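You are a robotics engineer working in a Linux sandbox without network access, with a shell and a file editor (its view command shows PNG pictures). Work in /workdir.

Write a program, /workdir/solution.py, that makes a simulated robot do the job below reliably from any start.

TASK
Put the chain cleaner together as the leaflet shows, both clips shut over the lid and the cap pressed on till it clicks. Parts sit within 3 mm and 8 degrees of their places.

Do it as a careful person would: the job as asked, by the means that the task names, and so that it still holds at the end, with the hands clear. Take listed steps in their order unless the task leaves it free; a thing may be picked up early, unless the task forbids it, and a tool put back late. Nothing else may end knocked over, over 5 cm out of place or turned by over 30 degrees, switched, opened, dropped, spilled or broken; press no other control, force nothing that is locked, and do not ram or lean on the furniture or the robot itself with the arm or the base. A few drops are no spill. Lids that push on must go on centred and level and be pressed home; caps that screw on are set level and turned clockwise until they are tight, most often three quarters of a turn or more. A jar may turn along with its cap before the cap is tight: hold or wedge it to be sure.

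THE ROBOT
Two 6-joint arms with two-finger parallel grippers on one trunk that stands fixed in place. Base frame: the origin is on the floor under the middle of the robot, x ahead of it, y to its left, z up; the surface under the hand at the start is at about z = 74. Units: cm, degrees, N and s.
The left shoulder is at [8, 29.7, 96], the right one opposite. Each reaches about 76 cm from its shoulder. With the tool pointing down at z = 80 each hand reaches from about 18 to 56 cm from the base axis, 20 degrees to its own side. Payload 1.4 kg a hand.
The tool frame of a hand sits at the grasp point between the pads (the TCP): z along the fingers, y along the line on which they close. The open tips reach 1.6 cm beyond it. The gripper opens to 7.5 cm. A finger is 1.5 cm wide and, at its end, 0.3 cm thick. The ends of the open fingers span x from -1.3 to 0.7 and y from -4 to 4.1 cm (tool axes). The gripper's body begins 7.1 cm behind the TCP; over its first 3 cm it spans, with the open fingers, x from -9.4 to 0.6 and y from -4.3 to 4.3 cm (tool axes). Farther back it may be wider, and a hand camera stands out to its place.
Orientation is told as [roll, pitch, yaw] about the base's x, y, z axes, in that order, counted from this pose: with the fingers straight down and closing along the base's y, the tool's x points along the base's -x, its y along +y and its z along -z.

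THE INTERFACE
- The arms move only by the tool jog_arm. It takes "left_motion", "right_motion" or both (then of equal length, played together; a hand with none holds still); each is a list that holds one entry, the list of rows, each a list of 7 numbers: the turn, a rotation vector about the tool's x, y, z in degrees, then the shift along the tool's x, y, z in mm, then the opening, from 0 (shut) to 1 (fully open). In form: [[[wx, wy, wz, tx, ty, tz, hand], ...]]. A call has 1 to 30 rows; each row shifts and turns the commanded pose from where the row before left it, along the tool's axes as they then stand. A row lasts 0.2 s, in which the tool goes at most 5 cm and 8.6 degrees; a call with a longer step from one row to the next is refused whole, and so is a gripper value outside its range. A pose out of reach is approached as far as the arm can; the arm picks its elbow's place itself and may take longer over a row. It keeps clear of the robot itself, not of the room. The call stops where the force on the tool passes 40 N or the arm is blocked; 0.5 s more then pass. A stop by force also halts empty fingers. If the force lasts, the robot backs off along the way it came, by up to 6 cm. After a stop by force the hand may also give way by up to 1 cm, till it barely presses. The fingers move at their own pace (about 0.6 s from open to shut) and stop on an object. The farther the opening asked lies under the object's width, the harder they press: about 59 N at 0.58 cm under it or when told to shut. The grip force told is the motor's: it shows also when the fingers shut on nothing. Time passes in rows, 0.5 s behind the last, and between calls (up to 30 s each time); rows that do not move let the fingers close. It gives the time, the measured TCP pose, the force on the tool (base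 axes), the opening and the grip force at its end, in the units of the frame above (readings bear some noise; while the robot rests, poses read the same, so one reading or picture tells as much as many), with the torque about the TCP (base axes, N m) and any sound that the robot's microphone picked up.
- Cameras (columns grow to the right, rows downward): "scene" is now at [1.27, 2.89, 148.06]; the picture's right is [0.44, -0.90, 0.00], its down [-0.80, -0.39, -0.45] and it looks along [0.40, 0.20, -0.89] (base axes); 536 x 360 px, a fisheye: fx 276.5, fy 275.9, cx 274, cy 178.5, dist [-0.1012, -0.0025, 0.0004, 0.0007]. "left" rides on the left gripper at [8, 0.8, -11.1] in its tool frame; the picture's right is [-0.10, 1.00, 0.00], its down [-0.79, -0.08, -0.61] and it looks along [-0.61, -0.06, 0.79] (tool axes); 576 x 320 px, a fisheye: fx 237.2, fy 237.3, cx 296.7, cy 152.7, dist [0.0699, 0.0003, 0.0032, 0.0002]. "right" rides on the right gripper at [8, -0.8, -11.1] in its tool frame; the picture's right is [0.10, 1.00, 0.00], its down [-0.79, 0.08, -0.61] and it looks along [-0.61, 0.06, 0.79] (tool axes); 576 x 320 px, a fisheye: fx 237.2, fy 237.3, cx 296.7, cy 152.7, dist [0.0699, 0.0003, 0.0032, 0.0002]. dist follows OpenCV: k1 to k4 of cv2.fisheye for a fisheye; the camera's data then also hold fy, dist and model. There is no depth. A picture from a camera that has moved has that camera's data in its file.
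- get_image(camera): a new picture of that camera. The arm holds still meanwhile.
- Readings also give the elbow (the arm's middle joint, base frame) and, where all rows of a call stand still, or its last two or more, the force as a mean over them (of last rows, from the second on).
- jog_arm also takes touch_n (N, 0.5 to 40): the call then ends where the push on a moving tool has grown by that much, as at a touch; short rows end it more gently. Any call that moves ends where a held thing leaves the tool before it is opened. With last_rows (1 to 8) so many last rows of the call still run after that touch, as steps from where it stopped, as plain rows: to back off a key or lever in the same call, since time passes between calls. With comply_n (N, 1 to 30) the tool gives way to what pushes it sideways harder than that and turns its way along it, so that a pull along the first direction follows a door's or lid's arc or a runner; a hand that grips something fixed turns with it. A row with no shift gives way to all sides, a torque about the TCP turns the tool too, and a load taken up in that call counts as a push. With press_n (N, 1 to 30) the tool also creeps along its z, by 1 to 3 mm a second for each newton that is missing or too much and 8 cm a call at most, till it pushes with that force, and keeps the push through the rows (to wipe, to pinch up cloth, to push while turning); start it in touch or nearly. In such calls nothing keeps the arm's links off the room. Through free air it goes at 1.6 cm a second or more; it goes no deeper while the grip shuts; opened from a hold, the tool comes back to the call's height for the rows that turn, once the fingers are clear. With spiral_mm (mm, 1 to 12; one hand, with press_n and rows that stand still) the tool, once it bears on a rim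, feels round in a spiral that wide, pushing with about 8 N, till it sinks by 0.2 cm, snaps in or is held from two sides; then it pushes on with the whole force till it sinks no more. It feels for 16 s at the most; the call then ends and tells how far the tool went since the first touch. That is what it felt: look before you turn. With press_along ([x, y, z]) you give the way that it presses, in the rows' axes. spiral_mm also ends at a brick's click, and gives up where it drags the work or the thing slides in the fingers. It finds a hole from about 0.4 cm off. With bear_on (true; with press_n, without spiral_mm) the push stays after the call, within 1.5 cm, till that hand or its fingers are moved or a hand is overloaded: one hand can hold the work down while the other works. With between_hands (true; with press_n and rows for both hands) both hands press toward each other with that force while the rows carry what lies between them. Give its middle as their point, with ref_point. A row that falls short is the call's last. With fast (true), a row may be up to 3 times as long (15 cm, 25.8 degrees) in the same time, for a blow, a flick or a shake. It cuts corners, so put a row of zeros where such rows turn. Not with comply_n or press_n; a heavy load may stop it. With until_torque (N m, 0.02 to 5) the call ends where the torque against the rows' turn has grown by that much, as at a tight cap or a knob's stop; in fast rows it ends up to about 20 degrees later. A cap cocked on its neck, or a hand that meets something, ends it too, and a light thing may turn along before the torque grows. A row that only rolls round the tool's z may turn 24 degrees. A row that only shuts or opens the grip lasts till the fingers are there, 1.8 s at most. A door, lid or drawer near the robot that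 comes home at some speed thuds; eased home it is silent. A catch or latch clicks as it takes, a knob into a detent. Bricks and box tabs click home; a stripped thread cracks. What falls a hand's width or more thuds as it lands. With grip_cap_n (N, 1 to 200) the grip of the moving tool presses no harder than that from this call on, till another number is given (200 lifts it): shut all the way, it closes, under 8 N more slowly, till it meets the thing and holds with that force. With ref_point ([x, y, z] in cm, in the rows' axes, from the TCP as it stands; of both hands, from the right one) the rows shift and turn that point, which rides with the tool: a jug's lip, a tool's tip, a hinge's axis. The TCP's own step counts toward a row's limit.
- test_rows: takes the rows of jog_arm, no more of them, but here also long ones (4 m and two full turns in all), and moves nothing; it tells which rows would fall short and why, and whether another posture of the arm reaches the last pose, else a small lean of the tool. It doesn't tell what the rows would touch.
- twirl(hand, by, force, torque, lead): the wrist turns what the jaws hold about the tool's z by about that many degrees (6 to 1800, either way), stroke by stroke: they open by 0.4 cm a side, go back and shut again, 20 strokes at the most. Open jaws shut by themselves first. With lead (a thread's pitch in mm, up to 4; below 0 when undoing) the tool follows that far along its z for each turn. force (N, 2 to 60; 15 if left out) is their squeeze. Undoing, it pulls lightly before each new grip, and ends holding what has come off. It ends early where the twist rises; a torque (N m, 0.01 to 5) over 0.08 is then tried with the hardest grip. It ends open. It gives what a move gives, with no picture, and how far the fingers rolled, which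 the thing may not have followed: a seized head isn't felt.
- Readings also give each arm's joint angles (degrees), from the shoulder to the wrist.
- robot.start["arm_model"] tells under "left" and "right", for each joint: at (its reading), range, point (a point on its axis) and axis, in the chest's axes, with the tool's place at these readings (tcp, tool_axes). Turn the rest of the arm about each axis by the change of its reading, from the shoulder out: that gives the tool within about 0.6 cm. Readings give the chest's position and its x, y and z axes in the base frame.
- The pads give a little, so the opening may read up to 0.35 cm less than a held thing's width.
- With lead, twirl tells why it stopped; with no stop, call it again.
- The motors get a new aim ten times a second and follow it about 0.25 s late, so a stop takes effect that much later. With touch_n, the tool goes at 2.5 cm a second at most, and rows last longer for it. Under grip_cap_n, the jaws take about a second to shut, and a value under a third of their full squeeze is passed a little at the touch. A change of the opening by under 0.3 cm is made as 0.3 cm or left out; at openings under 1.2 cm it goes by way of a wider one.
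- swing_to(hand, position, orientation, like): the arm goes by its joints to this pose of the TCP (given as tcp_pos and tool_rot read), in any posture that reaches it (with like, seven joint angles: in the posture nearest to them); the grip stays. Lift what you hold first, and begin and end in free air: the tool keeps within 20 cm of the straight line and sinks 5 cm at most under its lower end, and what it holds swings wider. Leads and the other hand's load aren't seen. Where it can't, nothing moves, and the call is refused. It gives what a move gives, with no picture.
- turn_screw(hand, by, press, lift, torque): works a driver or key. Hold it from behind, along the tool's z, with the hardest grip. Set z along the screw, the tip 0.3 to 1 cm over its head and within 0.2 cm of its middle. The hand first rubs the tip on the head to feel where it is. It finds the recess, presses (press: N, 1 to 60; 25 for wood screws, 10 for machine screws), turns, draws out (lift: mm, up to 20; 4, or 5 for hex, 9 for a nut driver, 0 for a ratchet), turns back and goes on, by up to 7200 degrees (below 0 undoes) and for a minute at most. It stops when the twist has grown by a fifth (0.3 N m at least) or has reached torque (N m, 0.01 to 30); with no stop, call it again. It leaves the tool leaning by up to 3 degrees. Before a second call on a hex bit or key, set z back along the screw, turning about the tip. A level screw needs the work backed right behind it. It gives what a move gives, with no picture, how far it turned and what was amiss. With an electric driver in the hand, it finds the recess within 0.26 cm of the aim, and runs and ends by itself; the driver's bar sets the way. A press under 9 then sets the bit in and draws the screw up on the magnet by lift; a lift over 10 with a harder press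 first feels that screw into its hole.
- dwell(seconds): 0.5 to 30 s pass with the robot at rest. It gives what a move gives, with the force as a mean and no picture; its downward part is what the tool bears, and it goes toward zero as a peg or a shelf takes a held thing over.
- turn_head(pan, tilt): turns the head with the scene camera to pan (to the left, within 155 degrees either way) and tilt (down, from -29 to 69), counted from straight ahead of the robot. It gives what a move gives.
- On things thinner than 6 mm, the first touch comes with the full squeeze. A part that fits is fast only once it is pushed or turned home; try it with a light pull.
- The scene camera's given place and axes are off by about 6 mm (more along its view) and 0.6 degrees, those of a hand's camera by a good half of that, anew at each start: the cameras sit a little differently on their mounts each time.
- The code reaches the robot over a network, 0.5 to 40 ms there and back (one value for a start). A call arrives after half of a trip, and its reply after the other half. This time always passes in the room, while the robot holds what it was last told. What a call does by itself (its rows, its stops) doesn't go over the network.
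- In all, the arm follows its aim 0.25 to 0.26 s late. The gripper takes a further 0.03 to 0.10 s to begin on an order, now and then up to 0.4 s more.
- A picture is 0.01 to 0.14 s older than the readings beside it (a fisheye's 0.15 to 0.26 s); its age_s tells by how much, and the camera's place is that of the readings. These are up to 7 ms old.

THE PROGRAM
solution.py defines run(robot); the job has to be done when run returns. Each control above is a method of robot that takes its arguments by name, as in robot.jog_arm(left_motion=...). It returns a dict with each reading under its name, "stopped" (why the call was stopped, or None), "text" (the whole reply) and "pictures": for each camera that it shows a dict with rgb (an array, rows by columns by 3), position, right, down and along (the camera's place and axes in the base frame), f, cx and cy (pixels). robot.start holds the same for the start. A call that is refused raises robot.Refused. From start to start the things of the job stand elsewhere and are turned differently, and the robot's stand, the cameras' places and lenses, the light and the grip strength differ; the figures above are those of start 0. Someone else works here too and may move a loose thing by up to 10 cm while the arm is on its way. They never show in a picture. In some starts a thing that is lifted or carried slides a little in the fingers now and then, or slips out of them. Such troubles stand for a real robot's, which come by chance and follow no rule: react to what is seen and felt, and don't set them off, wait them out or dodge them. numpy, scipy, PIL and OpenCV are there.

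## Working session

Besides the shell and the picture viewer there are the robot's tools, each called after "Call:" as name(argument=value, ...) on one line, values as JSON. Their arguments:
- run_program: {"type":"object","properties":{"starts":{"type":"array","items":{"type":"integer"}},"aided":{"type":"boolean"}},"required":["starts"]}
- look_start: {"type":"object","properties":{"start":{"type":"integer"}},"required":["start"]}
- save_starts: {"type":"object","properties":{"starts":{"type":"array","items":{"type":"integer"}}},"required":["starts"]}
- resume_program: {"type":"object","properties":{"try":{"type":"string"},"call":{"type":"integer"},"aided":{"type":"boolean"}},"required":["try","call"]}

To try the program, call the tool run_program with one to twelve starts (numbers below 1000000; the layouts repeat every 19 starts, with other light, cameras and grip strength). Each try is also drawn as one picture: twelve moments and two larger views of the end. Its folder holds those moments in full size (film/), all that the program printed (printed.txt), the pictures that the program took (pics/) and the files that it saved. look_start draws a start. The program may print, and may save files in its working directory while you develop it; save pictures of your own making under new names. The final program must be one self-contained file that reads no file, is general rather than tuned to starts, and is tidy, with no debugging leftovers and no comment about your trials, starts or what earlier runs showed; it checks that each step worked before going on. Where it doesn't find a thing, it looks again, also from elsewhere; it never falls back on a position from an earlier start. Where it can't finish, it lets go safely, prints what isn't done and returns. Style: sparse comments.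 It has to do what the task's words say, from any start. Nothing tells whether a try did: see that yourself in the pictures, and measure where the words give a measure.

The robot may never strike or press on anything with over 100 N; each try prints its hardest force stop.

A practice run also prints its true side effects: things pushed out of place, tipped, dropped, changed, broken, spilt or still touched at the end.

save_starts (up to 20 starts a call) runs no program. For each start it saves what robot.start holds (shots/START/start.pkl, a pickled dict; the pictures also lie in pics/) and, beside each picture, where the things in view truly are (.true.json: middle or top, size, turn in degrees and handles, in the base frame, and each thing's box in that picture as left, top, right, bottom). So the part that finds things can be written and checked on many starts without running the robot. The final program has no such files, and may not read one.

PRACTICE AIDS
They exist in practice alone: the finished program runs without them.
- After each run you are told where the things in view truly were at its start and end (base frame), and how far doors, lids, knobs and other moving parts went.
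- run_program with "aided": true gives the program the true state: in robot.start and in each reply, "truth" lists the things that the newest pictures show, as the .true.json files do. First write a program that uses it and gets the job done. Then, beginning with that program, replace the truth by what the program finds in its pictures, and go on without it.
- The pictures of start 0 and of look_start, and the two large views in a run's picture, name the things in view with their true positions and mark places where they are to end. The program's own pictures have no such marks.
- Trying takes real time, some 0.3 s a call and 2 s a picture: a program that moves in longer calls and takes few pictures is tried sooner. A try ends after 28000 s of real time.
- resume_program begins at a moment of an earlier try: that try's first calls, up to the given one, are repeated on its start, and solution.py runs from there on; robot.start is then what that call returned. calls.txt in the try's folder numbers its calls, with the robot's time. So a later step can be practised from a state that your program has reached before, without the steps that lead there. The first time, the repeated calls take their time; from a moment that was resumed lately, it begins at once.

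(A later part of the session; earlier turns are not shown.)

```bash
cd /workdir && cat src/a_base.py src/b_shapes.py src/c_models.py src/k_hands.py src/z_run.py exp.py
```

```text
"""Assembles the chain cleaner.

Models of the parts are fitted to edges in the pictures. One Kalman filter holds the
places of the parts together with the errors of the arms and cameras. The left hand
does the work; the right one watches from the side and fetches what lies on its side.
Lengths are in cm, angles in degrees unless a name says otherwise.
"""
from itertools import islice

import cv2
import numpy as np
from scipy import ndimage, special
from scipy.spatial import ConvexHull
from scipy.spatial.transform import Rotation

TABLE = 74.0
HANDS = ("left", "right")
DOWN = np.diag([-1.0, 1.0, -1.0])


class Failed(Exception):
    """A step did not work."""


class Moved(Failed):
    """A thing is no longer where it was."""


def unit(v):
    return v / (np.linalg.norm(v, axis=-1, keepdims=True) + 1e-12)


def rot(rotvec):
    return cv2.Rodrigues(np.asarray(rotvec, float))[0]


def rotvec(R):
    return Rotation.from_matrix(R).as_rotvec()


def pose(R=None, p=(0, 0, 0)):
    T = np.eye(4)
    if R is not None:
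        T[:3, :3] = R
    T[:3, 3] = p
    return T


def shift(x=0.0, y=0.0, z=0.0):
    return pose(None, (x, y, z))


def turn(x=0.0, y=0.0, z=0.0):
    return pose(rot(np.radians([x, y, z])))


def inv(T):
    return pose(T[:3, :3].T, -T[:3, :3].T @ T[:3, 3])


def apply(T, p):
    return p @ T[:3, :3].T + T[:3, 3]


def twist(v):
    return pose(rot(v[3:]), v[:3])


def adjoint(T):
    R, (x, y, z) = T[:3, :3], T[:3, 3]
    A = np.zeros((6, 6))
    A[:3, :3] = A[3:, 3:] = R
    A[:3, 3:] = np.array([[0, -z, y], [z, 0, -x], [-y, x, 0]]) @ R
    return A


def yaw_of(T):
    return np.degrees(np.arctan2(-T[0, 1], T[1, 1]))


def tilt_of(T):
    return np.degrees(np.arccos(min(1.0, abs(T[2, 2]))))


def wrap(angle, period=360.0):
    return (angle + period / 2) % period - period / 2


def sigmoid(x):
    return 1 / (1 + np.exp(-np.clip(x, -30, 30)))


def sample(image, uv):
    uv = np.asarray(uv, np.float32)
    flat = uv.reshape(-1, 2)
    flat = np.pad(flat, ((0, 256 - len(flat) % 256), (0, 0))).reshape(-1, 256, 2)
    out = cv2.remap(image, flat, None, cv2.INTER_LINEAR, borderMode=cv2.BORDER_REPLICATE)
    return out.reshape(-1, *image.shape[2:])[:uv.size // 2].reshape(uv.shape[:-1] + image.shape[2:])


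# ---------------------------------------------------------------- shapes

def box(x0, x1, y0, y1, z0, z1):
    return np.array([[x, y, z] for x in (x0, x1) for y in (y0, y1) for z in (z0, z1)], float)


def lathe(profile, at=(0, 0, 0), axis=2, n=24):
    a = (np.arange(n) + 0.5) * 2 * np.pi / n
    rings = [np.c_[1.004 * r * np.cos(a), 1.004 * r * np.sin(a), np.full(n, h)] for r, h in profile]
    return np.roll(np.concatenate(rings), axis + 1, 1) + at


def tube(inner, outer, height, at, n=20):
    a = np.arange(n + 1) * 2 * np.pi / n
    return [np.array([[r * np.cos(t), r * np.sin(t), z] for r in (inner, outer) for t in a[i:i + 2]
                      for z in (0, height)]) + at for i in range(n)]


class Solid:
    """A union of convex pieces of one colour, with points along its edges."""

    def __init__(self, colour, pieces, keep=None, step=0.17):
        self.colour, self.corners = colour, np.concatenate(pieces)
        planes, edges = [], []
        for v in pieces:
            hull = ConvexHull(v)
            eq = hull.equations
            face = (np.abs(eq[:, None] - eq[None]).max(2) < 1e-5).argmax(1)
            planes.append(eq[np.unique(face)])
            for i, k in np.ndindex(hull.neighbors.shape):
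                j = hull.neighbors[i, k]
                if i < j and face[i] != face[j]:
                    a, b = v[np.delete(hull.simplices[i], k)]
                    n = max(1, round(np.linalg.norm(b - a) / step))
                    along = a + (np.arange(n)[:, None] + 0.5) / n * (b - a)
                    edges.append(np.c_[along, np.tile(np.r_[unit(b - a), eq[i, :3], eq[j, :3]], (n, 1))])
        self.planes = np.concatenate(planes)
        self.starts = np.cumsum([0] + [len(p) for p in planes[:-1]])
        self.centre = (self.corners.min(0) + self.corners.max(0)) / 2
        self.radius = np.linalg.norm(self.corners - self.centre, axis=1).max()
        edges = np.concatenate(edges)
        mix = np.linspace(0, 1, 7)[:, None, None, None]
        cloud = np.concatenate([self.corners, edges[:, :3]] + [(mix * v + (1 - mix) * v[:, None]).reshape(-1, 3) for v in pieces])
        self.cloud = cloud[np.unique(np.rint(cloud / (0.3 + 0.05 * self.radius)), axis=0, return_index=True)[1]]
        p, _, n1, n2 = np.split(edges, 4, 1)
        real = np.ones(len(p), bool) if keep is None else keep(p)
        for a, b in ((n1, n2), (n2, n1)):
            real &= self.distance(p + 0.01 * unit(b - a * (a * b).sum(1, keepdims=True)) - 0.002 * a) > 0
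        self.points, self.tangents, self.n1, self.n2 = np.split(edges[real], 4, 1)

    def distance(self, p):
        return np.maximum.reduceat(p @ self.planes[:, :3].T + self.planes[:, 3], self.starts, 1).min(1)

    def hit(self, eye, rays):
        """How far along each ray the solid begins, in lengths of that ray."""
        out = np.full(len(rays), np.inf)
        near = np.linalg.norm(np.cross(unit(rays), self.centre - eye), axis=1) < self.radius
        if near.any():
            slope = rays[near] @ self.planes[:, :3].T + 1e-12
            t = -(self.planes[:, :3] @ eye + self.planes[:, 3]) / slope
            enter = np.maximum.reduceat(np.where(slope < 0, t, 0), self.starts, 1)
            leave = np.minimum.reduceat(np.where(slope > 0, t, 1e9), self.starts, 1)
            out[near] = np.where(enter < leave, enter, np.inf).min(1)
        return out

    def edges(self, eye, creases=True):
        """Edge points that face the eye: place, outward direction, and whether on an outline."""
        view = self.points - eye
        a, b = (view * self.n1).sum(1), (view * self.n2).sum(1)
        outline = a * b < 0
        k = outline | (creases & (a < 0) & ((self.n1 * self.n2).sum(1) < 0.8))
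        out = unit(np.cross(view[k], self.tangents[k]))
        out *= np.where((out * (self.n1 + self.n2)[k]).sum(1) < 0, -1, 1)[:, None]
        lift = np.where(outline[k, None], out, (self.n1 + self.n2)[k])
        return self.points[k] + 0.004 * lift, out, outline[k]


# The tub's x points to the sponge's end; the cup and the handle's slot are on its -y wall.
RIM = 4.8
NOTCHES = (-5.0, -1.1, 2.8)
CUP = (5.5, -3.27)
SLOT = -4.2
HINGE = (0.8, 2.7, 3.4)


def tub_model():
    pieces = [box(-7.5, 7.5, -2.2, 2.2, 0, 0.3), box(4.68, 5.02, -2.1, 2.1, 0, 3.6)] + tube(0.87, 1.16, 1.38, (*CUP, 0))
    xs = [-7.5] + [x + s * 0.37 for x in NOTCHES for s in (-1, 1)] + [7.5]
    for s in (-1, 1):
        pieces += [box(-7.5, 7.5, s * 1.9, s * 2.2, 0, 3.8), box(s * 7.2, s * 7.5, -2.2, 2.2, 0, 3.71),
                   box(SLOT + s * 0.95, SLOT + s * 1.25, -2.98, -2.1, 0, 2.52),
                   box(SLOT + s * 0.5, SLOT + s * 1.25, -2.98, -2.7, 0, 2.52)]
        pieces += [box(xs[i], xs[i + 1], s * 1.9, s * 2.2, 3.7, RIM) for i in (0, 2, 4, 6)]
        for k in (-1, 1):
            pieces += [box(s * 7.2, s * 7.5, k * 0.74, k * 2.2, 3.6, RIM),
                       box(HINGE[0] + s * 1.17, HINGE[0] + s * 1.44, k * 2.1, k * 2.82, 3.15, 3.6)]
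    return [Solid("blue", pieces)]


def finger_model(side):
    def plate(*outline):
        return np.array([[x, side * y, z] for x, z in outline
                         for y in (np.interp(z, (-5.5, 1.6), (0.34, -0.03)), np.interp(z, (-5.5, -1, 1.6), (2.62, 0.79, 0.33)))])

    pieces = [plate((0.55, 1.6), (-0.53, 1.6), (-3.09, -1), (0.575, -1)), plate((0.575, -1), (-3.09, -1), (-9.4, -5.5), (0.62, -5.5)),
              plate((-5, -2), (-9.6, -3.8), (-9.6, -5.5), (-5, -5.5)), box(-9.6, 0.6, side * 0.34, side * 2.62, -7, -5.5)]
    return [Solid("grey", pieces, keep=lambda p: (p[:, 2] > -5.2) & (p[:, 0] > -3.7))]


def drum(radius, half):
    return lathe([(radius, -half), (radius, half)], axis=1, n=24 if radius > 1 else 16)


def sponge_model(x=0.94, y=1.76):
    return [Solid("yellow", [box(-x, x, -y, y, 0.03, 5.34)])]


AXLE = [drum(0.44, 1.85), drum(0.29, 2.17)]
MODELS = {
    "tub": tub_model(),
    "clip": [Solid("orange", [box(-1.17, 1.17, -0.17, 0.12, -0.16, 2.26), box(-1.17, 1.17, -0.49, 0.6, 2.0, 2.26)],
                   keep=lambda p: np.abs(p[:, 0]) < 1.15)],
    "brush": [Solid("black", [drum(1.64, 0.88)]), Solid("pale", AXLE + [drum(0.75, 0.98)])],
    "paddle": [Solid("yellow", AXLE + [drum(1.64, 0.89)])],
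    "blades": [Solid("yellow", AXLE + [drum(0.72, 0.95)] + [apply(turn(y=a), box(-1.66, 1.66, -0.9, 0.9, -0.11, 0.11))
                                                           for a in range(0, 180, 36)])],
    "sponge": sponge_model(),
    "magnet": [Solid("steel", [lathe([(0.79, 2.05), (0.72, 2.19)])]), Solid("mirror", [lathe([(0.78, 0.02), (0.78, 2.05)])])],
    "cap": [Solid("orange", [lathe([(1.06, 0), (1.06, 1.15), (1.0, 1.26)])])],
    "handle": [Solid("black", [lathe([(0.79, -4.45), (1.11, -3.86), (1.0, 3.27), (0.76, 3.56)], (0, 0, 1.1), 1),
                               box(-0.43, 0.43, 3.3, 4.2, 0.13, 2.16), box(-0.85, 0.85, 4.13, 4.46, 0.13, 2.26)])],
    "lid": [Solid("clear", [box(-7.8, 7.8, s * 0.7, s * 2.48, 0, 1.08) for s in (-1, 1)] + [box(-7.5, 7.5, -2.19, 2.19, 0.9, 2.81)]),
            Solid("blue", [lathe([(0.65, 2.8), (0.65, 3.66)])])],
    "finger+": finger_model(1),
    "finger-": finger_model(-1),
    "palm": [Solid(None, [box(-9.6, 0.9, -4.5, 4.5, -9, -6), lathe([(3.2, -9), (3.2, -24)], (-4.4, 0, 0), n=10)])],
}


# ---------------------------------------------------------------- handling things

SQUEEZE = {"sponge": 12, "cap": 18, "handle": 55, "magnet": 45}
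NUDGED = spread(0.25, 0.25, 0.005, 0.05, 0.05, 2)
GRIPPED = spread(0.08, 0.015, 0.08, 0.6, 1.5, 0.6)
SLID = spread(0.12, 0, 0.12, 0, 2.5, 0)
SWUNG = spread(0.08, 0, 0.08, 0, 6, 0)
SUBSETS = [[j for j in range(6) if n >> j & 1] for n in range(1, 64)]


class Hands:
    def __init__(self, robot):
        self.rig = Rig(robot)
        self.world, self.things = self.rig.world, self.rig.world.things
        self.finder = Finder(self.world)
        self.planner = Planner(self.rig, self.finder)

    def held(self, hand):
        return next((name for name, thing in self.things.items() if thing.parent == hand), None)

    def unsettle(self, name, scale=1.0):
        """Allows for a thing having moved, in the ways that it can."""
        thing = self.things[name]
        if thing.parent in HANDS:
            self.world.loosen(name, scale * (SWUNG if name == "handle" else SLID), thing.pads)
        elif thing.parent is None:
            self.world.loosen(name, scale * NUDGED, pose(thing.T[:3, :3].T))
        else:
            self.world.loosen(name, scale * spread(0.1, 0.1, 0.12, 2, 2, 2))

    def unsettle_arm(self, hand):
        self.world.fade(("play", hand), np.ones(6), 2 * PLAY)

    def reshape(self, picture, names):
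        """The sponge is as narrow as the grip makes it; the paddle shows its blades from the side."""
        world, sponge, paddle = self.world, self.things["sponge"], self.things["paddle"]
        sizes = {"xy"[int(abs(sponge.T[1, 1]) > 0.7)]: self.rig.arms[sponge.parent].width / 2 + 0.02} if sponge.parent in HANDS else {}
        sponge.shape(sponge_model(**sizes) if sizes else MODELS["sponge"])
        if "paddle" in names:
            T, camera, blades = world.pose("paddle"), world.camera(picture)[0], MODELS["blades"][0]
            if abs(unit(apply(inv(T), camera[:3, 3]))[1]) > 0.6:
                others = [b for b in world.bodies() if b[0] != "paddle"]
                phase = max(range(0, 36, 3), key=lambda a: world.match(picture, camera, [(None, blades, T @ turn(y=a), None)], others, 3)[0])
                paddle.solids = [(blades, turn(y=phase))]

    def see(self, hand, *names):
        """Takes a picture and updates the things from it. Tells for each whether it was there (None: out of view)."""
        world, names = self.world, [name for name in names if self.things[name].T is not None]
        self.picture = picture = self.rig.look(hand)
        self.reshape(picture, names)
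        x, P, share = world.fit(picture, [hand] + names)
        for name in names:
            own = self.things[name].parent == hand
            limit = 0.55 if not own else 0.45 if name == "magnet" else 0.9
            if share[name] is not None and share[name] < limit and (own or world.bare_share(picture, name) > 0.25):
                before = world.P.copy()
                self.unsettle(name, 3)
                if not own:
                    self.unsettle_arm(hand)
                again = world.fit(picture, [hand] + names)
                if (again[2][name] or 0) > max(share[name] + 0.1, 0.48):
                    say("      MOVED", name, round(share[name], 2))  #D
                    x, P, share = again
                else:
                    world.P = before
        there = {name: None if share[name] is None else bool(share[name] > 0.28) for name in names}
        if False in there.values():
            x, P, _ = world.fit(picture, [hand] + [name for name in names if there[name]])
        world.accept(x, P)
        report(self, hand, share)  #D
        self.things["paddle"].shape(MODELS["paddle"])
        return there

    def in_view(self, name):
        T = inv(self.world.camera(self.picture)[0]) @ self.world.pose(name)
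        return self.picture.shows(self.picture.project(apply(T, self.things[name].cloud())), 8).all()

    def travel(self, hand, goal, opening=None):
        """Goes to joint angles or a pose by a clear way; an idle other arm makes room."""
        q = goal if goal.ndim == 1 else self.rig.solve(hand, goal)
        if q is None:
            raise Failed(f"the {hand} hand cannot reach there")
        idle = self.held(other(hand)) is None and np.abs(self.rig.joints(other(hand)) - PARK).max() > 5
        path, apart, hindrance = self.planner.route(hand, q, opening, 0.1 if idle else 1)
        if apart < APART and idle:
            self.park(other(hand))
            path, _, hindrance = self.planner.route(hand, q, opening, 1)
        if hindrance == "arm":
            raise Failed("the other arm is in the way")
        self.rig.follow(hand, path, opening)

    def park(self, hand):
        if np.abs(self.rig.joints(hand) - PARK).max() > 5:
            self.rig.follow(hand, self.planner.route(hand, PARK, None, 1)[0])

    def separate(self):
        """Draws the arms apart where they have come too near each other."""
        rig, planner = self.rig, self.planner
        for hand in sorted(HANDS, key=lambda h: -self.world.pose(h)[2, 3]):
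            partner, ways = planner.claim(other(hand)), []
            if planner.apart(planner.claim(hand), partner) > APART:
                return
            for x, y in np.mgrid[-4:5:4, -4:5:4].reshape(2, -1).T:
                q = rig.solve(hand, shift(x, y, 3) @ self.world.pose(hand))
                if q is not None and rig.hindrance(hand, rig.joint_path(hand, [q]), rig.arms[hand].width) is None:
                    room = planner.room(*planner.balls(hand, q, rig.arms[hand].width), planner.obstacles(hand))
                    ways.append((planner.apart(planner.claim(hand, q), partner) + 3 * min(0, room), q))
            if ways and (self.world.pose(hand)[2, 3] > TABLE + 9 or self.held(hand) is None):
                rig.follow(hand, rig.joint_path(hand, [max(ways, key=lambda w: w[0])[1]]))

    def lift(self, hand, height):
        """Raises the hand, drawing it in where it is at the end of its reach."""
        T = self.world.pose(hand)
        inward = unit(self.rig.arms[hand].kin.foot - T[:2, 3])
        goals = [shift(*inward * d, height) @ T for d in (0, 0.5, 1.5, 3, -2)]
        self.rig.line(hand, [next((G for G in goals if self.rig.solve(hand, G) is not None), goals[0])])

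    def miss(self, hand, local, goal, tolerance, arc):
        """Error of a frame on the tool from its goal and what each joint does to it, both in tolerances.
        With arc, it is the error that would remain after the shoulder alone has set the height."""
        T, axes = self.world.pose(hand) @ local, np.kron(np.eye(2), goal[:3, :3].T)
        error = axes @ np.r_[goal[:3, 3] - T[:3, 3], rotvec(goal[:3, :3] @ T[:3, :3].T)]
        J = axes @ self.rig.arms[hand].kin.jacobian(self.rig.joints(hand), apply(inv(self.world.base(hand)[0]), T[:3, 3]))
        M = np.eye(6)
        M[:2, 2] = -arc * J[:2, 1] / J[2, 1]
        return M @ error / tolerance, M @ J / tolerance[:, None]

    def steer(self, hand, local, goal, tolerance, arc=False, tries=8):
        """Joints stop with some scatter, so few are moved at a time, again and again till the error is small."""
        for n in range(tries):
            error, J = self.miss(hand, local, goal, tolerance, arc)
            self.steered = n  #D
            if np.abs(error).max() < 1:
                return
            best = (-np.inf, None)
            for joints in SUBSETS:
                A, step = J[:, joints], np.zeros(6)
                step[joints] = np.linalg.solve(A.T @ A + 0.05 * np.eye(len(joints)), A.T @ error)
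                rest, scatter = np.abs(error - J @ step), np.sqrt((A * A).sum(1) * 0.16 ** 2 + 0.02)
                chance = np.log(special.ndtr((1 - rest) / scatter) - special.ndtr((-1 - rest) / scatter) + 1e-12).sum()
                best = max(best, (chance - 0.1 * rest @ rest, step), key=lambda t: t[0])
            self.rig.follow(hand, [self.rig.joints(hand) + best[1].clip(-2.5, 2.5)], least=0.02)

    def confirm(self, hand, name):
        """Makes sure that a loose thing still lies where it was."""
        before = self.world.pose(name)
        near = [n for n, t in self.things.items() if n != name and t.T is not None and t.parent is None
                and np.linalg.norm(t.T[:2, 3] - before[:2, 3]) < (24 if n == "tub" else 12)]
        for n in near + [name]:
            self.unsettle(n, 0.1)
        for n, there in self.see(hand, name, *near).items():
            if there is False and (n == name or self.in_view(n)) and not self.finder.identify(self.picture, n):
                self.lose(n)
        if self.things[name].T is None:
            raise Moved(f"the {name} is not where it was")
        moved = inv(before) @ self.world.pose(name)
        if np.linalg.norm(moved[:2, 3]) > 2 or abs(wrap(yaw_of(moved))) * (PERIOD.get(self.things[name].kind, 1) > 0) > 20:
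            raise Moved(f"the {name} has moved")

    def lose(self, name):
        thing = self.things[name]
        say("    LOST", name)  #D
        if thing.T is not None:
            thing.last = self.world.pose(name)[:3, 3]
        thing.T = thing.parent = None

    def take(self, name, pick):
        hand, rig, world, thing = pick.hand, self.rig, self.world, self.things[name]

        def goal(up=0.0):
            return shift(z=up) @ world.pose(name) @ pick.symmetry @ pick.grip

        self.park(other(hand))
        self.travel(hand, goal(4), pick.opening)
        self.confirm(hand, name)
        rig.line(hand, [goal(1.8)])
        self.confirm(hand, name)
        self.steer(hand, np.eye(4), goal(1.8), spread(0.25, 0.2, 0.4, 2.5, 3, 3), tries=3)
        rig.line(hand, [goal()])
        self.confirm(hand, name)
        self.steer(hand, shift(z=1.1), goal() @ shift(z=1.1), spread(0.13, 0.12, 0.11, 1.2, 2, 2), tries=6)
        rig.grip(hand, 0, SQUEEZE.get(thing.kind, 22))
        width = rig.arms[hand].width
        say("    took", name, "width", width, rig.reply[hand + "_grasp_force"])  #D
        if not -(2 if name == "sponge" else 0.55) < width - pick.width < 0.35:
            rig.grip(hand, pick.opening)
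            self.unsettle(name, 2)
            raise Failed(f"the {name} is not in the fingers")
        world.hand_over(name, hand, pick.symmetry)
        thing.pads, thing.width = pick.grip @ shift(z=1.1), pick.width
        pads = thing.T @ thing.pads
        squared = pose(rot(np.cross(pads[:3, 1], (0, 1, 0))) @ pads[:3, :3], pads[:3, 3] * (1, 0, 1))
        world.put(name, hand, squared @ inv(thing.pads), np.zeros(6))
        world.loosen(name, GRIPPED, thing.pads)
        self.see(hand, name)
        self.lift(hand, 3)
        self.check_grip(hand, name)

    def let_go(self, hand, name, gap):
        """Opens the fingers till they are clear of a thing by the gap."""
        opening = min(OPEN, self.things[name].width + 2 * gap)
        for _ in range(4):
            self.rig.grip(hand, opening)
            if self.rig.arms[hand].width > opening - 0.25:
                return
            say("    WEDGED", self.rig.arms[hand].width)  #D
            self.rig.grip(hand, self.rig.arms[hand].width - 0.35)
            self.lift(hand, 0.3)

    def check_grip(self, hand, name, *others):
        self.unsettle(name, 0.07)
        there = self.see(hand, name, *others)
        if self.rig.arms[hand].width < 0.6:
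            raise Failed(f"the {name} has slipped")
        return there

    def put_down(self, hand, name, goal):
        rig, world, thing = self.rig, self.world, self.things[name]
        self.park(other(hand))
        self.travel(hand, shift(z=3) @ goal @ inv(thing.T))
        self.check_grip(hand, name)
        rig.line(hand, [shift(z=0.7) @ goal @ inv(thing.T)])
        self.steer(hand, thing.T, shift(z=0.5) @ goal, spread(0.4, 0.4, 0.3, 1.5, 1.5, 3), tries=4)
        rig.line(hand, [shift(z=TABLE - 0.12 - apply(world.pose(name), thing.cloud())[:, 2].min()) @ world.pose(hand)], free=False)
        T = world.pose(name)
        say("    set down", round(apply(T, thing.cloud())[:, 2].min() - TABLE, 2), round(tilt_of(T), 1))  #D
        if apply(T, thing.cloud())[:, 2].min() > TABLE + 0.7:
            self.finder.block(apply(T, thing.cloud()))
            raise Failed(f"something lies under the {name}")
        self.let_go(hand, name, 0.75)
        world.put(name, None, thing.on_table(*T[:2, 3], yaw_of(T)), 2 * NUDGED)
        self.lift(hand, 4)
        self.confirm(hand, name)


def run(robot):
    job = Job(robot)
    left_over, reason = job.assemble()
    try:
        job.attempt(job.withdraw, tries=3)
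    except Failed as problem:
        print(f"The hands could not be cleared: {problem}.")
    if left_over:
        print(f"Not done: {', '.join(left_over)} ({reason}).")
def run(robot):
    job=begin(robot); t0=_time.process_time(); w0=_time.time()
    try:
        left_over, reason = job.assemble()
        job.attempt(job.withdraw, tries=3)
        say('ALL DONE' if not left_over else f'NOT DONE {left_over} {reason}')
    except Exception: say(_tb.format_exc())
    say('cpu',round(_time.process_time()-t0),'wall',round(_time.time()-w0),'calls',job.rig.robot.n)
    save()
```

```bash
cd /workdir && cat src/i_find.py src/j_plan.py
```

```text
# ---------------------------------------------------------------- finding things

CELLS = np.moveaxis(np.mgrid[10:90.0, -50:70.0], 0, 2)
CELLS = np.dstack([CELLS, np.full(CELLS.shape[:2], TABLE)])
SURE = {"paddle": 1.15}


def in_reach(p):
    return (p[..., 0] > 17) & (p[..., 0] < 84) & (p[..., 1] > -38) & (p[..., 1] < 58)


class Finder:
    """Searches pictures for the things, and maps what else stands on the table."""

    def __init__(self, world):
        self.world = world
        self.bare = np.zeros(CELLS.shape[:2], bool)
        self.seen, self.paper, self.paint = (self.bare.copy() for _ in range(3))
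        self.eye = self.room = None

    def covered(self, eye, bodies):
        rays = (CELLS - eye).reshape(-1, 3)
        hidden = sum(np.isfinite(solid.hit(apply(inv(T), eye), rays @ T[:3, :3])) for _, solid, T, _ in bodies)
        return ndimage.binary_dilation(hidden.reshape(self.bare.shape) > 0, np.ones((3, 3)), 2)

    def map(self, picture):
        camera = self.world.camera(picture)[0]
        uv = picture.project(apply(inv(camera), CELLS))
        free = picture.shows(uv, 6) & (unit(CELLS - camera[:3, 3])[..., 2] < -0.5)
        free &= ~self.covered(camera[:3, 3], self.world.bodies())
        self.bare |= free & (sample(picture.likeness("table"), uv) > 0.5)
        self.paint |= free & (sample(picture.likeness("paint"), uv) > 0.5)
        if picture.camera == "scene":
            self.eye = camera[:3, 3]
            self.seen |= free
            self.paper |= free & (sample(picture.likeness("paper"), uv) > 0.5)
        self.build()

    def explain(self, name):
        self.seen &= ~self.covered(self.eye, [b for b in self.world.bodies() if b[0] == name])
        self.build()

    def block(self, points):
        """Marks the table under some points as taken."""
        near = np.linalg.norm(CELLS[:, :, None, :2] - points[::3, :2], axis=3).min(2) < 1.5
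        self.seen, self.bare = self.seen | near, self.bare & ~near
        self.build()

    def build(self):
        """Large white patches are upright sheets, painted ones may be stands; the other clutter counts as low."""
        clutter = ndimage.binary_opening(self.seen & ~self.bare, np.ones((2, 2)))
        sheets = ndimage.label(ndimage.binary_closing(self.paper & ~self.bare, iterations=3) & clutter)[0]
        large = np.bincount(sheets.ravel())[sheets] * (sheets > 0) > 130
        tall = ndimage.binary_dilation(ndimage.binary_fill_holes(large), iterations=3, mask=clutter)
        stands = ndimage.binary_dilation(ndimage.binary_opening(self.paint & clutter, np.ones((2, 2))), iterations=2)
        self.room = [ndimage.distance_transform_edt(~m) - ndimage.distance_transform_edt(m) if m.any() else np.full(m.shape, 99)
                     for m in (clutter, stands, tall)]

    def clearance(self, p):
        """Distance of points from the clutter."""
        at = (p[:, :2] - CELLS[0, 0, :2])[:, ::-1]
        low, stands, tall = (sample(np.float32(room), at) for room in self.room)
        z = p[:, 2] - TABLE
        return np.min([np.maximum(low, z - 4.2), np.maximum(stands, z - 17), np.maximum(tall + 0.15 * z, z - 28)], 0)

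    def blind_spots(self):
        """Places all over the table, beginning with those where most is unexplained."""
        table = ndimage.binary_closing(self.bare, iterations=5) & in_reach(CELLS)
        doubt, spots = ndimage.gaussian_filter(np.float32(table & ~self.bare), 3) + 1e-3 * table, []
        while doubt.max() > 5e-4 and len(spots) < 10:
            spots.append(CELLS[np.unravel_index(doubt.argmax(), doubt.shape)])
            doubt[np.linalg.norm(CELLS - spots[-1], axis=2) < 14] = 0
        return spots

    def seeds(self, picture, camera, thing, rest, others, count):
        """Places on the table where a patch of the thing's colour lies."""
        solid = thing.solids[0][0]
        centre = apply(rest, solid.centre)
        uv = np.moveaxis(np.mgrid[:picture.size[1], :picture.size[0]][::-1], 0, 2)[::2, ::2]
        spots = on_plane(camera, picture.ray(uv), TABLE + centre[2])
        usable = in_reach(spots) & picture.shows(uv)
        if not usable.any():
            return []
        size = min(solid.radius, 0.4 * solid.radius + 0.6) * picture.focal[0] / (camera[2, 3] - TABLE) / 1.3
        like = np.max([picture.likeness(s.colour) for s, _ in self.world.assembly(thing.name) if s.radius >= solid.radius], 0)
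        wood = picture.likeness("wood")
        response = cv2.GaussianBlur(like, (0, 0), 0.5 * size) * cv2.GaussianBlur(wood, (0, 0), 2 * size + 1)
        response = response[::2, ::2] * usable
        peaks = (response == ndimage.maximum_filter(response, 2 * int(0.6 * size + 1) + 1)) & (response > 0.05)
        spots = spots[peaks][np.argsort(-response[peaks])]
        for _, other, T, _ in others:
            spots = spots[~(other.hit(apply(inv(T), camera[:3, 3]), (spots - camera[:3, 3]) @ T[:3, :3]) < 1.1)]
        return spots[:count]

    def rate(self, picture, camera, thing, T, others, window):
        """Score of a pose on the table, and the pose slid to where it fits best."""
        mine = [(None, solid, T @ local, None) for solid, local in self.world.assembly(thing.name)]
        centre = apply(T, mine[0][1].centre)
        scale = picture.focal[0] / np.linalg.norm(centre - camera[:3, 3])
        score, offset, share = self.world.match(picture, camera, mine, others, window * scale, on_wood=True)
        moved = on_plane(camera, picture.ray(picture.project(apply(inv(camera), centre)) + offset), centre[2])
        return score * min(1.0, 0.3 + share), shift(*(moved - centre)) @ T

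    def settle(self, picture, camera, thing, T, others, period):
        """The best few turns and shifts of a pose on the table, with their scores."""
        def turned(T, angle, window):
            return self.rate(picture, camera, thing, shift(*T[:3, 3]) @ turn(z=angle) @ shift(*-T[:3, 3]) @ T, others, window)

        tries = [turned(T, a, 0.4 + 0.5 * thing.solids[0][0].radius) for a in np.arange(0, max(min(period, 180), 1), 22.5)]
        scores = np.array([score for score, _ in tries])
        peaks = (scores >= np.maximum(np.roll(scores, 1), np.roll(scores, -1))) & (scores > max(0.2, 0.88 * scores.max()))
        out = []
        for i in np.flatnonzero(peaks)[:3]:
            for flip in (0, 180) if period == 360 else (0,):
                best = turned(tries[i][1], flip, 1.0)
                for angle in (10, 5, 2.5) if period else ():
                    best = max([best] + [turned(best[1], a, 0.5) for a in (-angle, angle)], key=lambda t: t[0])
                out.append(best)
        return out

    def search(self, picture, name, count=4):
        """Poses on the table at which the picture may show the thing, best first."""
        thing, camera = self.world.things[name], self.world.camera(picture)[0]
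        others = [b for b in self.world.bodies() if b[0] != name and self.world.root(b[0]) != name]
        found = []
        rest, period = shift(z=thing.rest), PERIOD.get(thing.kind, 180)
        for spot in self.seeds(picture, camera, thing, rest, others, count):
            if all(np.linalg.norm(spot[:2] - T[:2, 3]) > 0.8 * thing.solids[0][0].radius for _, T in found):
                found += self.settle(picture, camera, thing, shift(*spot[:2], TABLE) @ rest, others, period)
        return sorted(found, key=lambda t: -t[0])

    def identify(self, picture, name):
        """Takes the thing into the world if a hand's picture shows it beyond doubt."""
        world, thing = self.world, self.world.things[name]
        before, best = (world.x.copy(), world.P.copy(), thing.parent, thing.T), (SURE.get(thing.kind, 1.35),)
        for score, T in self.search(picture, name)[:4]:
            if score > 0.42 and np.linalg.norm(T[:3, 3] - picture.given[:3, 3]) < 46:
                world.put(name, None, T, spread(2, 2, 0.01, 0.1, 0.1, 6))
                x, P, share = world.fit(picture, [name], slide=False)
                others = [b for b in world.bodies(x) if b[0] != name and world.root(b[0]) != name]
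                quality = (share[name] or 0) + self.rate(picture, world.camera(picture, x)[0], thing, world.frame(name, x)[0], others, 0)[0]
                say("      identify", name, T[:2, 3], round(yaw_of(T)), round(score, 2), round(quality, 2))  #D
                if quality > best[0]:
                    best = quality, T, x, P
        world.x, world.P, thing.parent, thing.T = before
        if len(best) > 1:
            thing.parent, thing.T = None, best[1]
            world.accept(*best[2:])
            self.explain(name)
        return len(best) > 1


# ---------------------------------------------------------------- planning

AROUND = range(0, 360, 15)
# Ways to grip: point in the thing, how far the tips go past it, width, turns of the tool, cost.
# The first one, with its first turn, is the grip for fitting the part.
WHEEL_GRIPS = [((0, 0, 1.25), 0.4, 1.8, (0,), 0), ((0, 0, 0.1), 0.6, 3.3, (90, 270), 1)]
GRIPS = {
    "tub": [((-2.7, 0, 4.2), 0.6, 4.4, (0, 180), 0), ((3.6, 0, 4.3), 0.6, 4.4, (0, 180), 1.5)],
    "magnet": [((0, 0, 1.75), 0.45, 1.6, (270,), 0)],
    "sponge": [((0, 0, 4.85), 0.45, 3.6, (0,), 0), ((0, 0, 4.2), 0.6, 2.0, (90,), 0.3)],
    "brush": WHEEL_GRIPS,
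    "paddle": WHEEL_GRIPS,
    "handle": [((0, 0.3, 1.1), 0.7, 2.1, (270, 90), 0)],
    "lid": [((-1.5, 0, 2.25), 0.5, 4.4, (0,), 0), ((0, 0, 3.4), 0.4, 1.3, AROUND[:12], 1.5)],
    "cap": [((0, 0, 0.75), 0.45, 2.1, (0,), 0)],
}
FITTING_TILTS = {"magnet": (-8, 0), "handle": (-3, 5), "sponge": (0, 15), "lid": (0, 12), "cap": (0, 15)}
TILTS = (0, 15, 30, 40, 48, 56, 64, -15)
APART = 3.0
LENS = (8.4, 0, -12)
BALLS = np.array([[*LENS, 2.4], [3.5, 0, -12, 2.2], [-4.4, 0, -9.5, 5.2], [-4.4, 0, -15, 4.2]])
FINGER_BALLS = np.array([[0, 0.2, 0.9, 0.9], [-0.9, 0.4, -1, 1.6], [-1.2, 1.1, -4.3, 2.2], [-4, 0.9, -3.8, 2.0], [-8, 1.2, -5.2, 2.1]])


def grasp(point, depth, yaw, tilt):
    return shift(*point) @ turn(z=yaw) @ turn(y=-tilt) @ pose(DOWN) @ shift(z=depth - 1.6)


def symmetries(kind):
    turns = [turn(z=a) for a in {0: AROUND, 180: (0, 180), 360: (0,)}[PERIOD.get(kind, 180)]]
    return [S @ turn(y=-a) for S in turns for a in TILTS] if kind in REST else turns


def other(hand):
    return HANDS[hand == "left"]


def home(q):
    return np.r_[min(q[0], 50), PARK[1:5], q[5]]


class Pick:
    def __init__(self, cost, hand, symmetry, grip, width):
        self.cost, self.hand, self.symmetry, self.grip, self.width = cost, hand, symmetry, grip, width
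        self.opening = min(OPEN, width + 1.7)


class Planner:
    def __init__(self, rig, finder):
        self.rig, self.world, self.finder = rig, rig.world, finder
        self.random = np.random.default_rng(0)
        self.fingers = [MODELS[name][0].cloud for name in ("finger+", "finger-")]

    def obstacles(self, *without):
        return [b for b in self.world.bodies() if b[0] not in HANDS + without and self.world.root(b[0]) not in without]

    @staticmethod
    def distance(p, obstacles):
        d = np.full(len(p), 9.0)
        for _, solid, T, _ in obstacles:
            near = np.linalg.norm(p - apply(T, solid.centre), axis=1) < solid.radius + 7
            if near.any():
                d[near] = np.minimum(d[near], solid.distance(apply(inv(T), p[near])))
        return d

    def balls(self, hand, q, width):
        """The arm and hand as spheres: centres and radii."""
        _, joints, T = self.rig.arms[hand].kin.chain(q)
        own = np.concatenate([BALLS] + [(FINGER_BALLS + (0, width / 2, 0, 0)) * (1, s, 1, 1) for s in (-1, 1)])
        links = np.concatenate([np.linspace(a, b, 6)[1:] for a, b in zip(joints[1:5], joints[2:])])
        return apply(self.world.base(hand)[0], np.r_[apply(T, own[:, :3]), links]), np.r_[own[:, 3], np.full(len(links), 4.2)]

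    def claim(self, hand, q=None, width=None):
        """The spheres where the robot reckons them, with the room that it keeps around its links."""
        arm = self.rig.arms[hand]
        read = arm.q if q is None else q - self.world.joint_error(hand, q, np.zeros(6))
        centres, radii = self.balls(hand, read, arm.width if width is None else width)
        return apply(inv(self.world.base(hand)[0]), centres), radii + (np.arange(len(radii)) >= 14)

    @staticmethod
    def apart(a, b):
        return (np.linalg.norm(a[0][:, None] - b[0], axis=2) - a[1][:, None] - b[1]).min()

    def near_body(self, hand, q):
        centres, radii = self.balls(hand, q, OPEN)
        return q[2] > 142 or q[0] > 70 or (centres[:14, 0] - radii[:14]).min() < 17

    def strain(self, hand, T, margin=2.0):
        """Joint angles for a pose and a cost that grows toward the joints' limits, or None."""
        q = self.rig.solve(hand, T, margin)
        if q is None:
            return None
        kin = self.rig.arms[hand].kin
        room = np.r_[np.minimum(q - kin.low, kin.high - q), q[2] - 25, 150 - q[2], 75 - q[0]].clip(0)
        return q, np.exp(-room / 8).sum() + (abs(q[4] - 90) / 70) ** 2 + (q[5] / 170) ** 2

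    def hand_cost(self, hand, T, opening, obstacles, near_body=np.inf, margin=0.3):
        """Cost of bringing the hand down to a pose; infinite where it would not fit."""
        found = self.strain(hand, T)
        if found is None or self.rig.solve(hand, shift(z=4) @ T) is None:
            return np.inf
        tips = np.concatenate([apply(T @ shift(y=s * opening / 2), cloud) for s, cloud in zip((1, -1), self.fingers)])
        centres, radii = (np.delete(v, np.s_[4:14], 0) for v in self.balls(hand, found[0], opening))
        fine = min(self.distance(tips + (0, 0, up), obstacles).min() for up in (0, 2))
        coarse = (np.minimum(self.distance(centres, obstacles), centres[:, 2] - TABLE) - radii).min()
        clutter = min(self.finder.clearance(tips).min(), (self.finder.clearance(centres) - radii).min())
        if fine < margin or coarse < 0.2 or tips[:, 2].min() < TABLE + 0.1 or clutter < -2.5:
            return np.inf
        return (found[1] + (tilt_of(T) / 45) ** 2 + 1.5 * max(0, 1.2 - fine) + max(0, 1.5 - coarse)
                + 1.2 * max(0, 1.5 - clutter) + (near_body if self.near_body(hand, found[0]) else 0))

    def permitted(self, hand, T, opening):
        ends = [self.rig.solve(hand, shift(z=up) @ T, -2) for up in (4, -0.3)]
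        if ends[0] is None or ends[1] is None:
            return False
        path = self.rig.joint_path(hand, [home(ends[0])] + ends)
        return not any(self.near_body(hand, q) for q in ends) or self.rig.hindrance(hand, path, opening) in (None, "arm")

    def picks(self, name, hand, fitting, count=1, at=None):
        """Ways to take a thing, best first."""
        thing = self.world.things[name]
        at, obstacles, out = self.world.pose(name) if at is None else at, self.obstacles(name), []
        for i, (point, depth, width, yaws, cost) in enumerate(GRIPS[thing.kind][:1 if fitting else None]):
            rolls = thing.kind in REST
            tilts = FITTING_TILTS.get(thing.kind, (0,)) if fitting or (rolls and i == 0) else TILTS
            for symmetry in [np.eye(4)] if rolls and i else symmetries(thing.kind):
                for yaw in yaws[:1 if fitting else None]:
                    for k, tilt in enumerate(tilts):
                        T = at @ symmetry @ grasp(point, depth, yaw, tilt)
                        low = apply(T, np.array([[0.55, 0, 1.6], [-0.55, 0, 1.6]]))[:, 2].min()
                        T = shift(z=max(0, TABLE + 0.28 - low)) @ T
                        pick = Pick(cost + 0.4 * k * fitting, hand, symmetry, inv(at @ symmetry) @ T, width)
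                        pick.cost += self.hand_cost(hand, T, pick.opening, obstacles, np.inf if fitting else 1.5, 0.0 if thing.parent else 0.3)
                        out.append(pick)
        out = sorted((p for p in out if p.cost < np.inf), key=lambda p: p.cost)[:40]
        return list(islice((p for p in out if self.permitted(hand, at @ p.symmetry @ p.grip, p.opening)), count))

    def work_zone(self, tub):
        """Points on the table that the tub, its handle and the fingers around them need."""
        zone = np.r_[np.mgrid[-8:9:2, -5:6:2].reshape(2, -1).T, np.mgrid[-6:-1:2, -12:-5:2].reshape(2, -1).T, [[6, -7], [8, -7]]]
        return apply(tub, np.c_[zone, np.full(len(zone), 0.8)])

    def in_the_way(self, tub):
        zone = self.work_zone(tub)
        return [name for name, thing in self.world.things.items() if name != "tub" and thing.T is not None and thing.parent is None
                and self.distance(zone, [b for b in self.obstacles() if b[0] == name]).min() < 1.6]

    def work_cost(self, tub):
        """How awkward it is to fit the parts with the tub in this pose."""
        offset = tub[:2, 3] - self.rig.arms["left"].kin.foot
        radius, azimuth = np.linalg.norm(offset), np.degrees(np.arctan2(offset[1], offset[0]))
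        room = self.finder.clearance(np.r_[self.work_zone(tub), apply(tub, box(9, 11, -2, 2, 6.5, 6.5))]).min()
        return (((radius - 31) / 6) ** 2 + ((azimuth + 24) / 16) ** 2 + (wrap(yaw_of(tub) - azimuth) / 12) ** 2
                + 4 * max(0, 2 - room) + 3 * max(0, 35.5 - tub[0, 3]))

    def work_pose(self):
        foot = self.rig.arms["left"].kin.foot
        poses = [shift(*foot, TABLE) @ turn(z=a) @ shift(x=r) for a in range(-44, 5, 4) for r in np.arange(27, 40, 1.5)]
        poses = sorted(poses, key=self.work_cost)[:60]
        return min(poses, key=lambda T: self.work_cost(T) + 1.5 * len(self.in_the_way(T)))

    def spots(self, name, tub):
        """Free places on the table near the left arm, best first: cost and pose."""
        thing, obstacles, out = self.world.things[name], self.obstacles(name), []
        zone, cloud = self.work_zone(tub), thing.cloud()[::3]
        foot = self.rig.arms["left"].kin.foot
        for x, y in np.mgrid[24:56:2.5, -14:52:2.5].reshape(2, -1).T:
            radius = np.linalg.norm((x, y) - foot)
            for yaw in range(0, min(PERIOD.get(thing.kind, 180), 360) or 1, 30) if 24 < radius < 49 else ():
                T = thing.on_table(x, y, yaw)
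                p = apply(T, cloud)
                room = min(self.finder.clearance(p * (1, 1, 0)).min() - 1, np.linalg.norm(p[:, None, :2] - zone[:, :2], axis=2).min() - 0.5)
                if room > 1.5:
                    room = min(room, self.distance(p, obstacles).min())
                if room > 1.5:
                    out.append((((radius - 36) / 11) ** 2 + 0.5 * max(0, 4.5 - room), T))
        return sorted(out, key=lambda t: t[0])

    def transfer(self, name, goals, then_fit):
        """The best way to carry a thing to one of the goals: a pick, and the pose in which it is put down."""
        thing, obstacles = self.world.things[name], self.obstacles(name)
        picks = sorted((p for hand in HANDS for p in self.picks(name, hand, False, 8)), key=lambda p: p.cost)
        turns = np.arange(0, 360, PERIOD.get(thing.kind, 180) or 30)
        best = (np.inf, None, None)
        for cost, goal in goals:
            if not picks or cost + picks[0].cost > best[0]:
                break
            ways = []
            for pick in picks:
                for T in (goal @ turn(z=a) @ pick.symmetry for a in turns):
                    found = self.strain(pick.hand, T @ pick.grip)
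                    if found is not None:
                        ways.append((pick.cost + found[1], pick, T))
            for _, pick, T in sorted(ways, key=lambda w: w[0])[:3]:
                total = cost + pick.cost + 0.7 * self.hand_cost(pick.hand, T @ pick.grip, pick.opening, obstacles)
                if total < best[0] and then_fit:
                    total += min([p.cost for p in self.picks(name, "left", True, at=goal)] + [8])
                if total < best[0]:
                    best = total, pick, T
        return best

    def set_down(self, name, goals):
        """The best of the goals for a thing as it is held."""
        thing, obstacles = self.world.things[name], self.obstacles(name)
        turns, ways = np.arange(0, 360, PERIOD.get(thing.kind, 180) or 30), []
        for cost, goal in goals:
            for T in (goal @ turn(z=a) for a in turns):
                found = self.strain(thing.parent, T @ inv(thing.T))
                ways += [] if found is None else [(cost + found[1], cost, T)]
        ways = [(cost + self.hand_cost(thing.parent, T @ inv(thing.T), thing.width + 1.5, obstacles), T)
                for _, cost, T in sorted(ways, key=lambda w: w[0])[:60]]
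        return min(ways + [(1e3, None)], key=lambda w: w[0])[1]

    def room(self, centres, radii, obstacles):
        free = np.minimum(self.distance(centres, obstacles), self.finder.clearance(centres))
        return (np.minimum(free, centres[:, 2] - TABLE) - radii).min()

    def view(self, hand, points, wish, opening=OPEN, keep_clear=(), blockers=(), aside=0):
        """Joint angles from which the hand's camera sees some points well. wish gives the cost of a direction."""
        mount, obstacles, now = self.world.mounts[hand], self.obstacles(), self.rig.joints(hand)
        target, picture = points.mean(0), self.world.latest[hand]
        low, high = np.array([(19, -360, 17, -100, 12, -aside), (36, 720, 88, 100, 22, aside)])

        def judge(choice):
            distance, azimuth, elevation, roll, above, beside = choice
            sight = turn(z=azimuth) @ turn(y=elevation - 90) @ turn(z=roll) @ pose(DOWN)
            eye = shift(*target) @ sight @ shift(z=-distance)
            tool = eye @ turn(x=beside) @ turn(y=above) @ shift(*-mount[:3, 3])
            found = self.strain(hand, tool, 4)
            if found is None:
                return np.inf, None, choice
            (q, cost), eye = found, eye[:3, 3]
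            claim = self.claim(hand, q, opening)
            fault = max(0, 3.3 - self.room(*self.balls(hand, q, opening), obstacles)) + 3 * self.near_body(hand, q)
            fault += max([0] + [APART + 0.6 - self.apart(claim, b) for b in keep_clear])
            fault += sum(3 * (solid.hit(apply(inv(T), eye), (target - eye)[None] @ T[:3, :3])[0] < 1) for _, solid, T, _ in blockers)
            cost += distance / 6 + wish(sight[:3, 2]) + np.abs(q - now).sum() / 400 + (beside / 60) ** 2
            cost += 4 * np.mean(~picture.shows(picture.project(apply(inv(tool @ mount), points)), 10))
            return cost + 4 * fault, q if fault < 0.6 else None, choice

        found = [judge(self.random.uniform(low, high)) for _ in range(500)]
        for size in (1, 1, 0.6, 0.6, 0.3, 0.3) if keep_clear else (0.6,):
            found = sorted(found, key=lambda t: t[0])[:10]
            found += [judge(np.clip(self.random.normal(choice, size * np.array([3, 20, 8, 20, 3, 12])), low, high))
                      for _, _, choice in found for _ in range(12)]
        say("      view", min(found, key=lambda t: t[0])) if keep_clear else 0  #D
        return min([t[:2] for t in found if t[1] is not None] + [(np.inf, None)], key=lambda t: t[0])

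    def route(self, hand, goal, opening, shun):
        """A joint path to the goal that keeps clear of the table's things, its distance from the other arm,
        and what would still hinder it."""
        rig, start = self.rig, self.rig.joints(hand)
        kin, obstacles, width = rig.arms[hand].kin, self.obstacles(hand), rig.arms[hand].width if opening is None else opening
        held = [apply(thing.T, thing.cloud()[::4]) for thing in self.world.things.values() if thing.parent == hand]
        base, partner = self.world.base(hand)[0], self.claim(other(hand))

        def room(q):
            centres, radii = self.balls(hand, q, width)
            for cloud in held:
                centres, radii = np.r_[centres, apply(base @ kin.forward(q), cloud)], np.r_[radii, np.zeros(len(cloud))]
            return self.room(centres, radii, obstacles), min(self.apart(b, partner) for b in ((centres, radii), self.claim(hand, q, width)))

        def raised(q, height):
            T = base @ kin.forward(q)
            up = rig.solve(hand, shift(z=max(0, TABLE + height - T[2, 3])) @ T)
            return [] if up is None or T[2, 3] > TABLE + height - 1 else [up]

        ends, best = (room(start)[0], room(goal)[0]), (-np.inf,)
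        for vias in ([], raised(start, 12) + raised(goal, 12), raised(start, 18) + raised(goal, 18),
                     raised(start, 14) + [home(start)] + raised(goal, 14), raised(start, 14) + [home(goal)] + raised(goal, 14),
                     raised(start, 14) + [home(start), home(goal)] + raised(goal, 14), [home(start), home(goal)]):
            path = rig.joint_path(hand, vias + [goal])
            gone = np.r_[0, np.cumsum(np.linalg.norm(np.diff([kin.forward(q)[:3, 3] for q in path], axis=0), axis=1))]
            needed = np.minimum(3.0, np.minimum(ends[0] + 0.3 * gone, ends[1] + 0.3 * (gone[-1] - gone)) - 0.4)
            free, apart = np.array([room(q) for q in path]).T
            worth, apart, hindrance = min(0, (free - needed).min()), apart.min(), None
            if worth > best[0] and (apart < 8 or any(self.near_body(hand, q) for q in path)):
                hindrance = rig.hindrance(hand, path, width)
                worth, apart = worth - 50 * (hindrance not in (None, "arm")), min(apart, -8) if hindrance == "arm" else apart
            worth += shun * min(0, apart - APART)
            if worth > best[0]:
                best = worth, path, apart, hindrance
            if worth == 0:
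                break
        say("      route", hand, round(best[0], 1), len(best[1]), round(best[2], 1)) if best[0] < 0 else 0  #D
        return best[1:]
```

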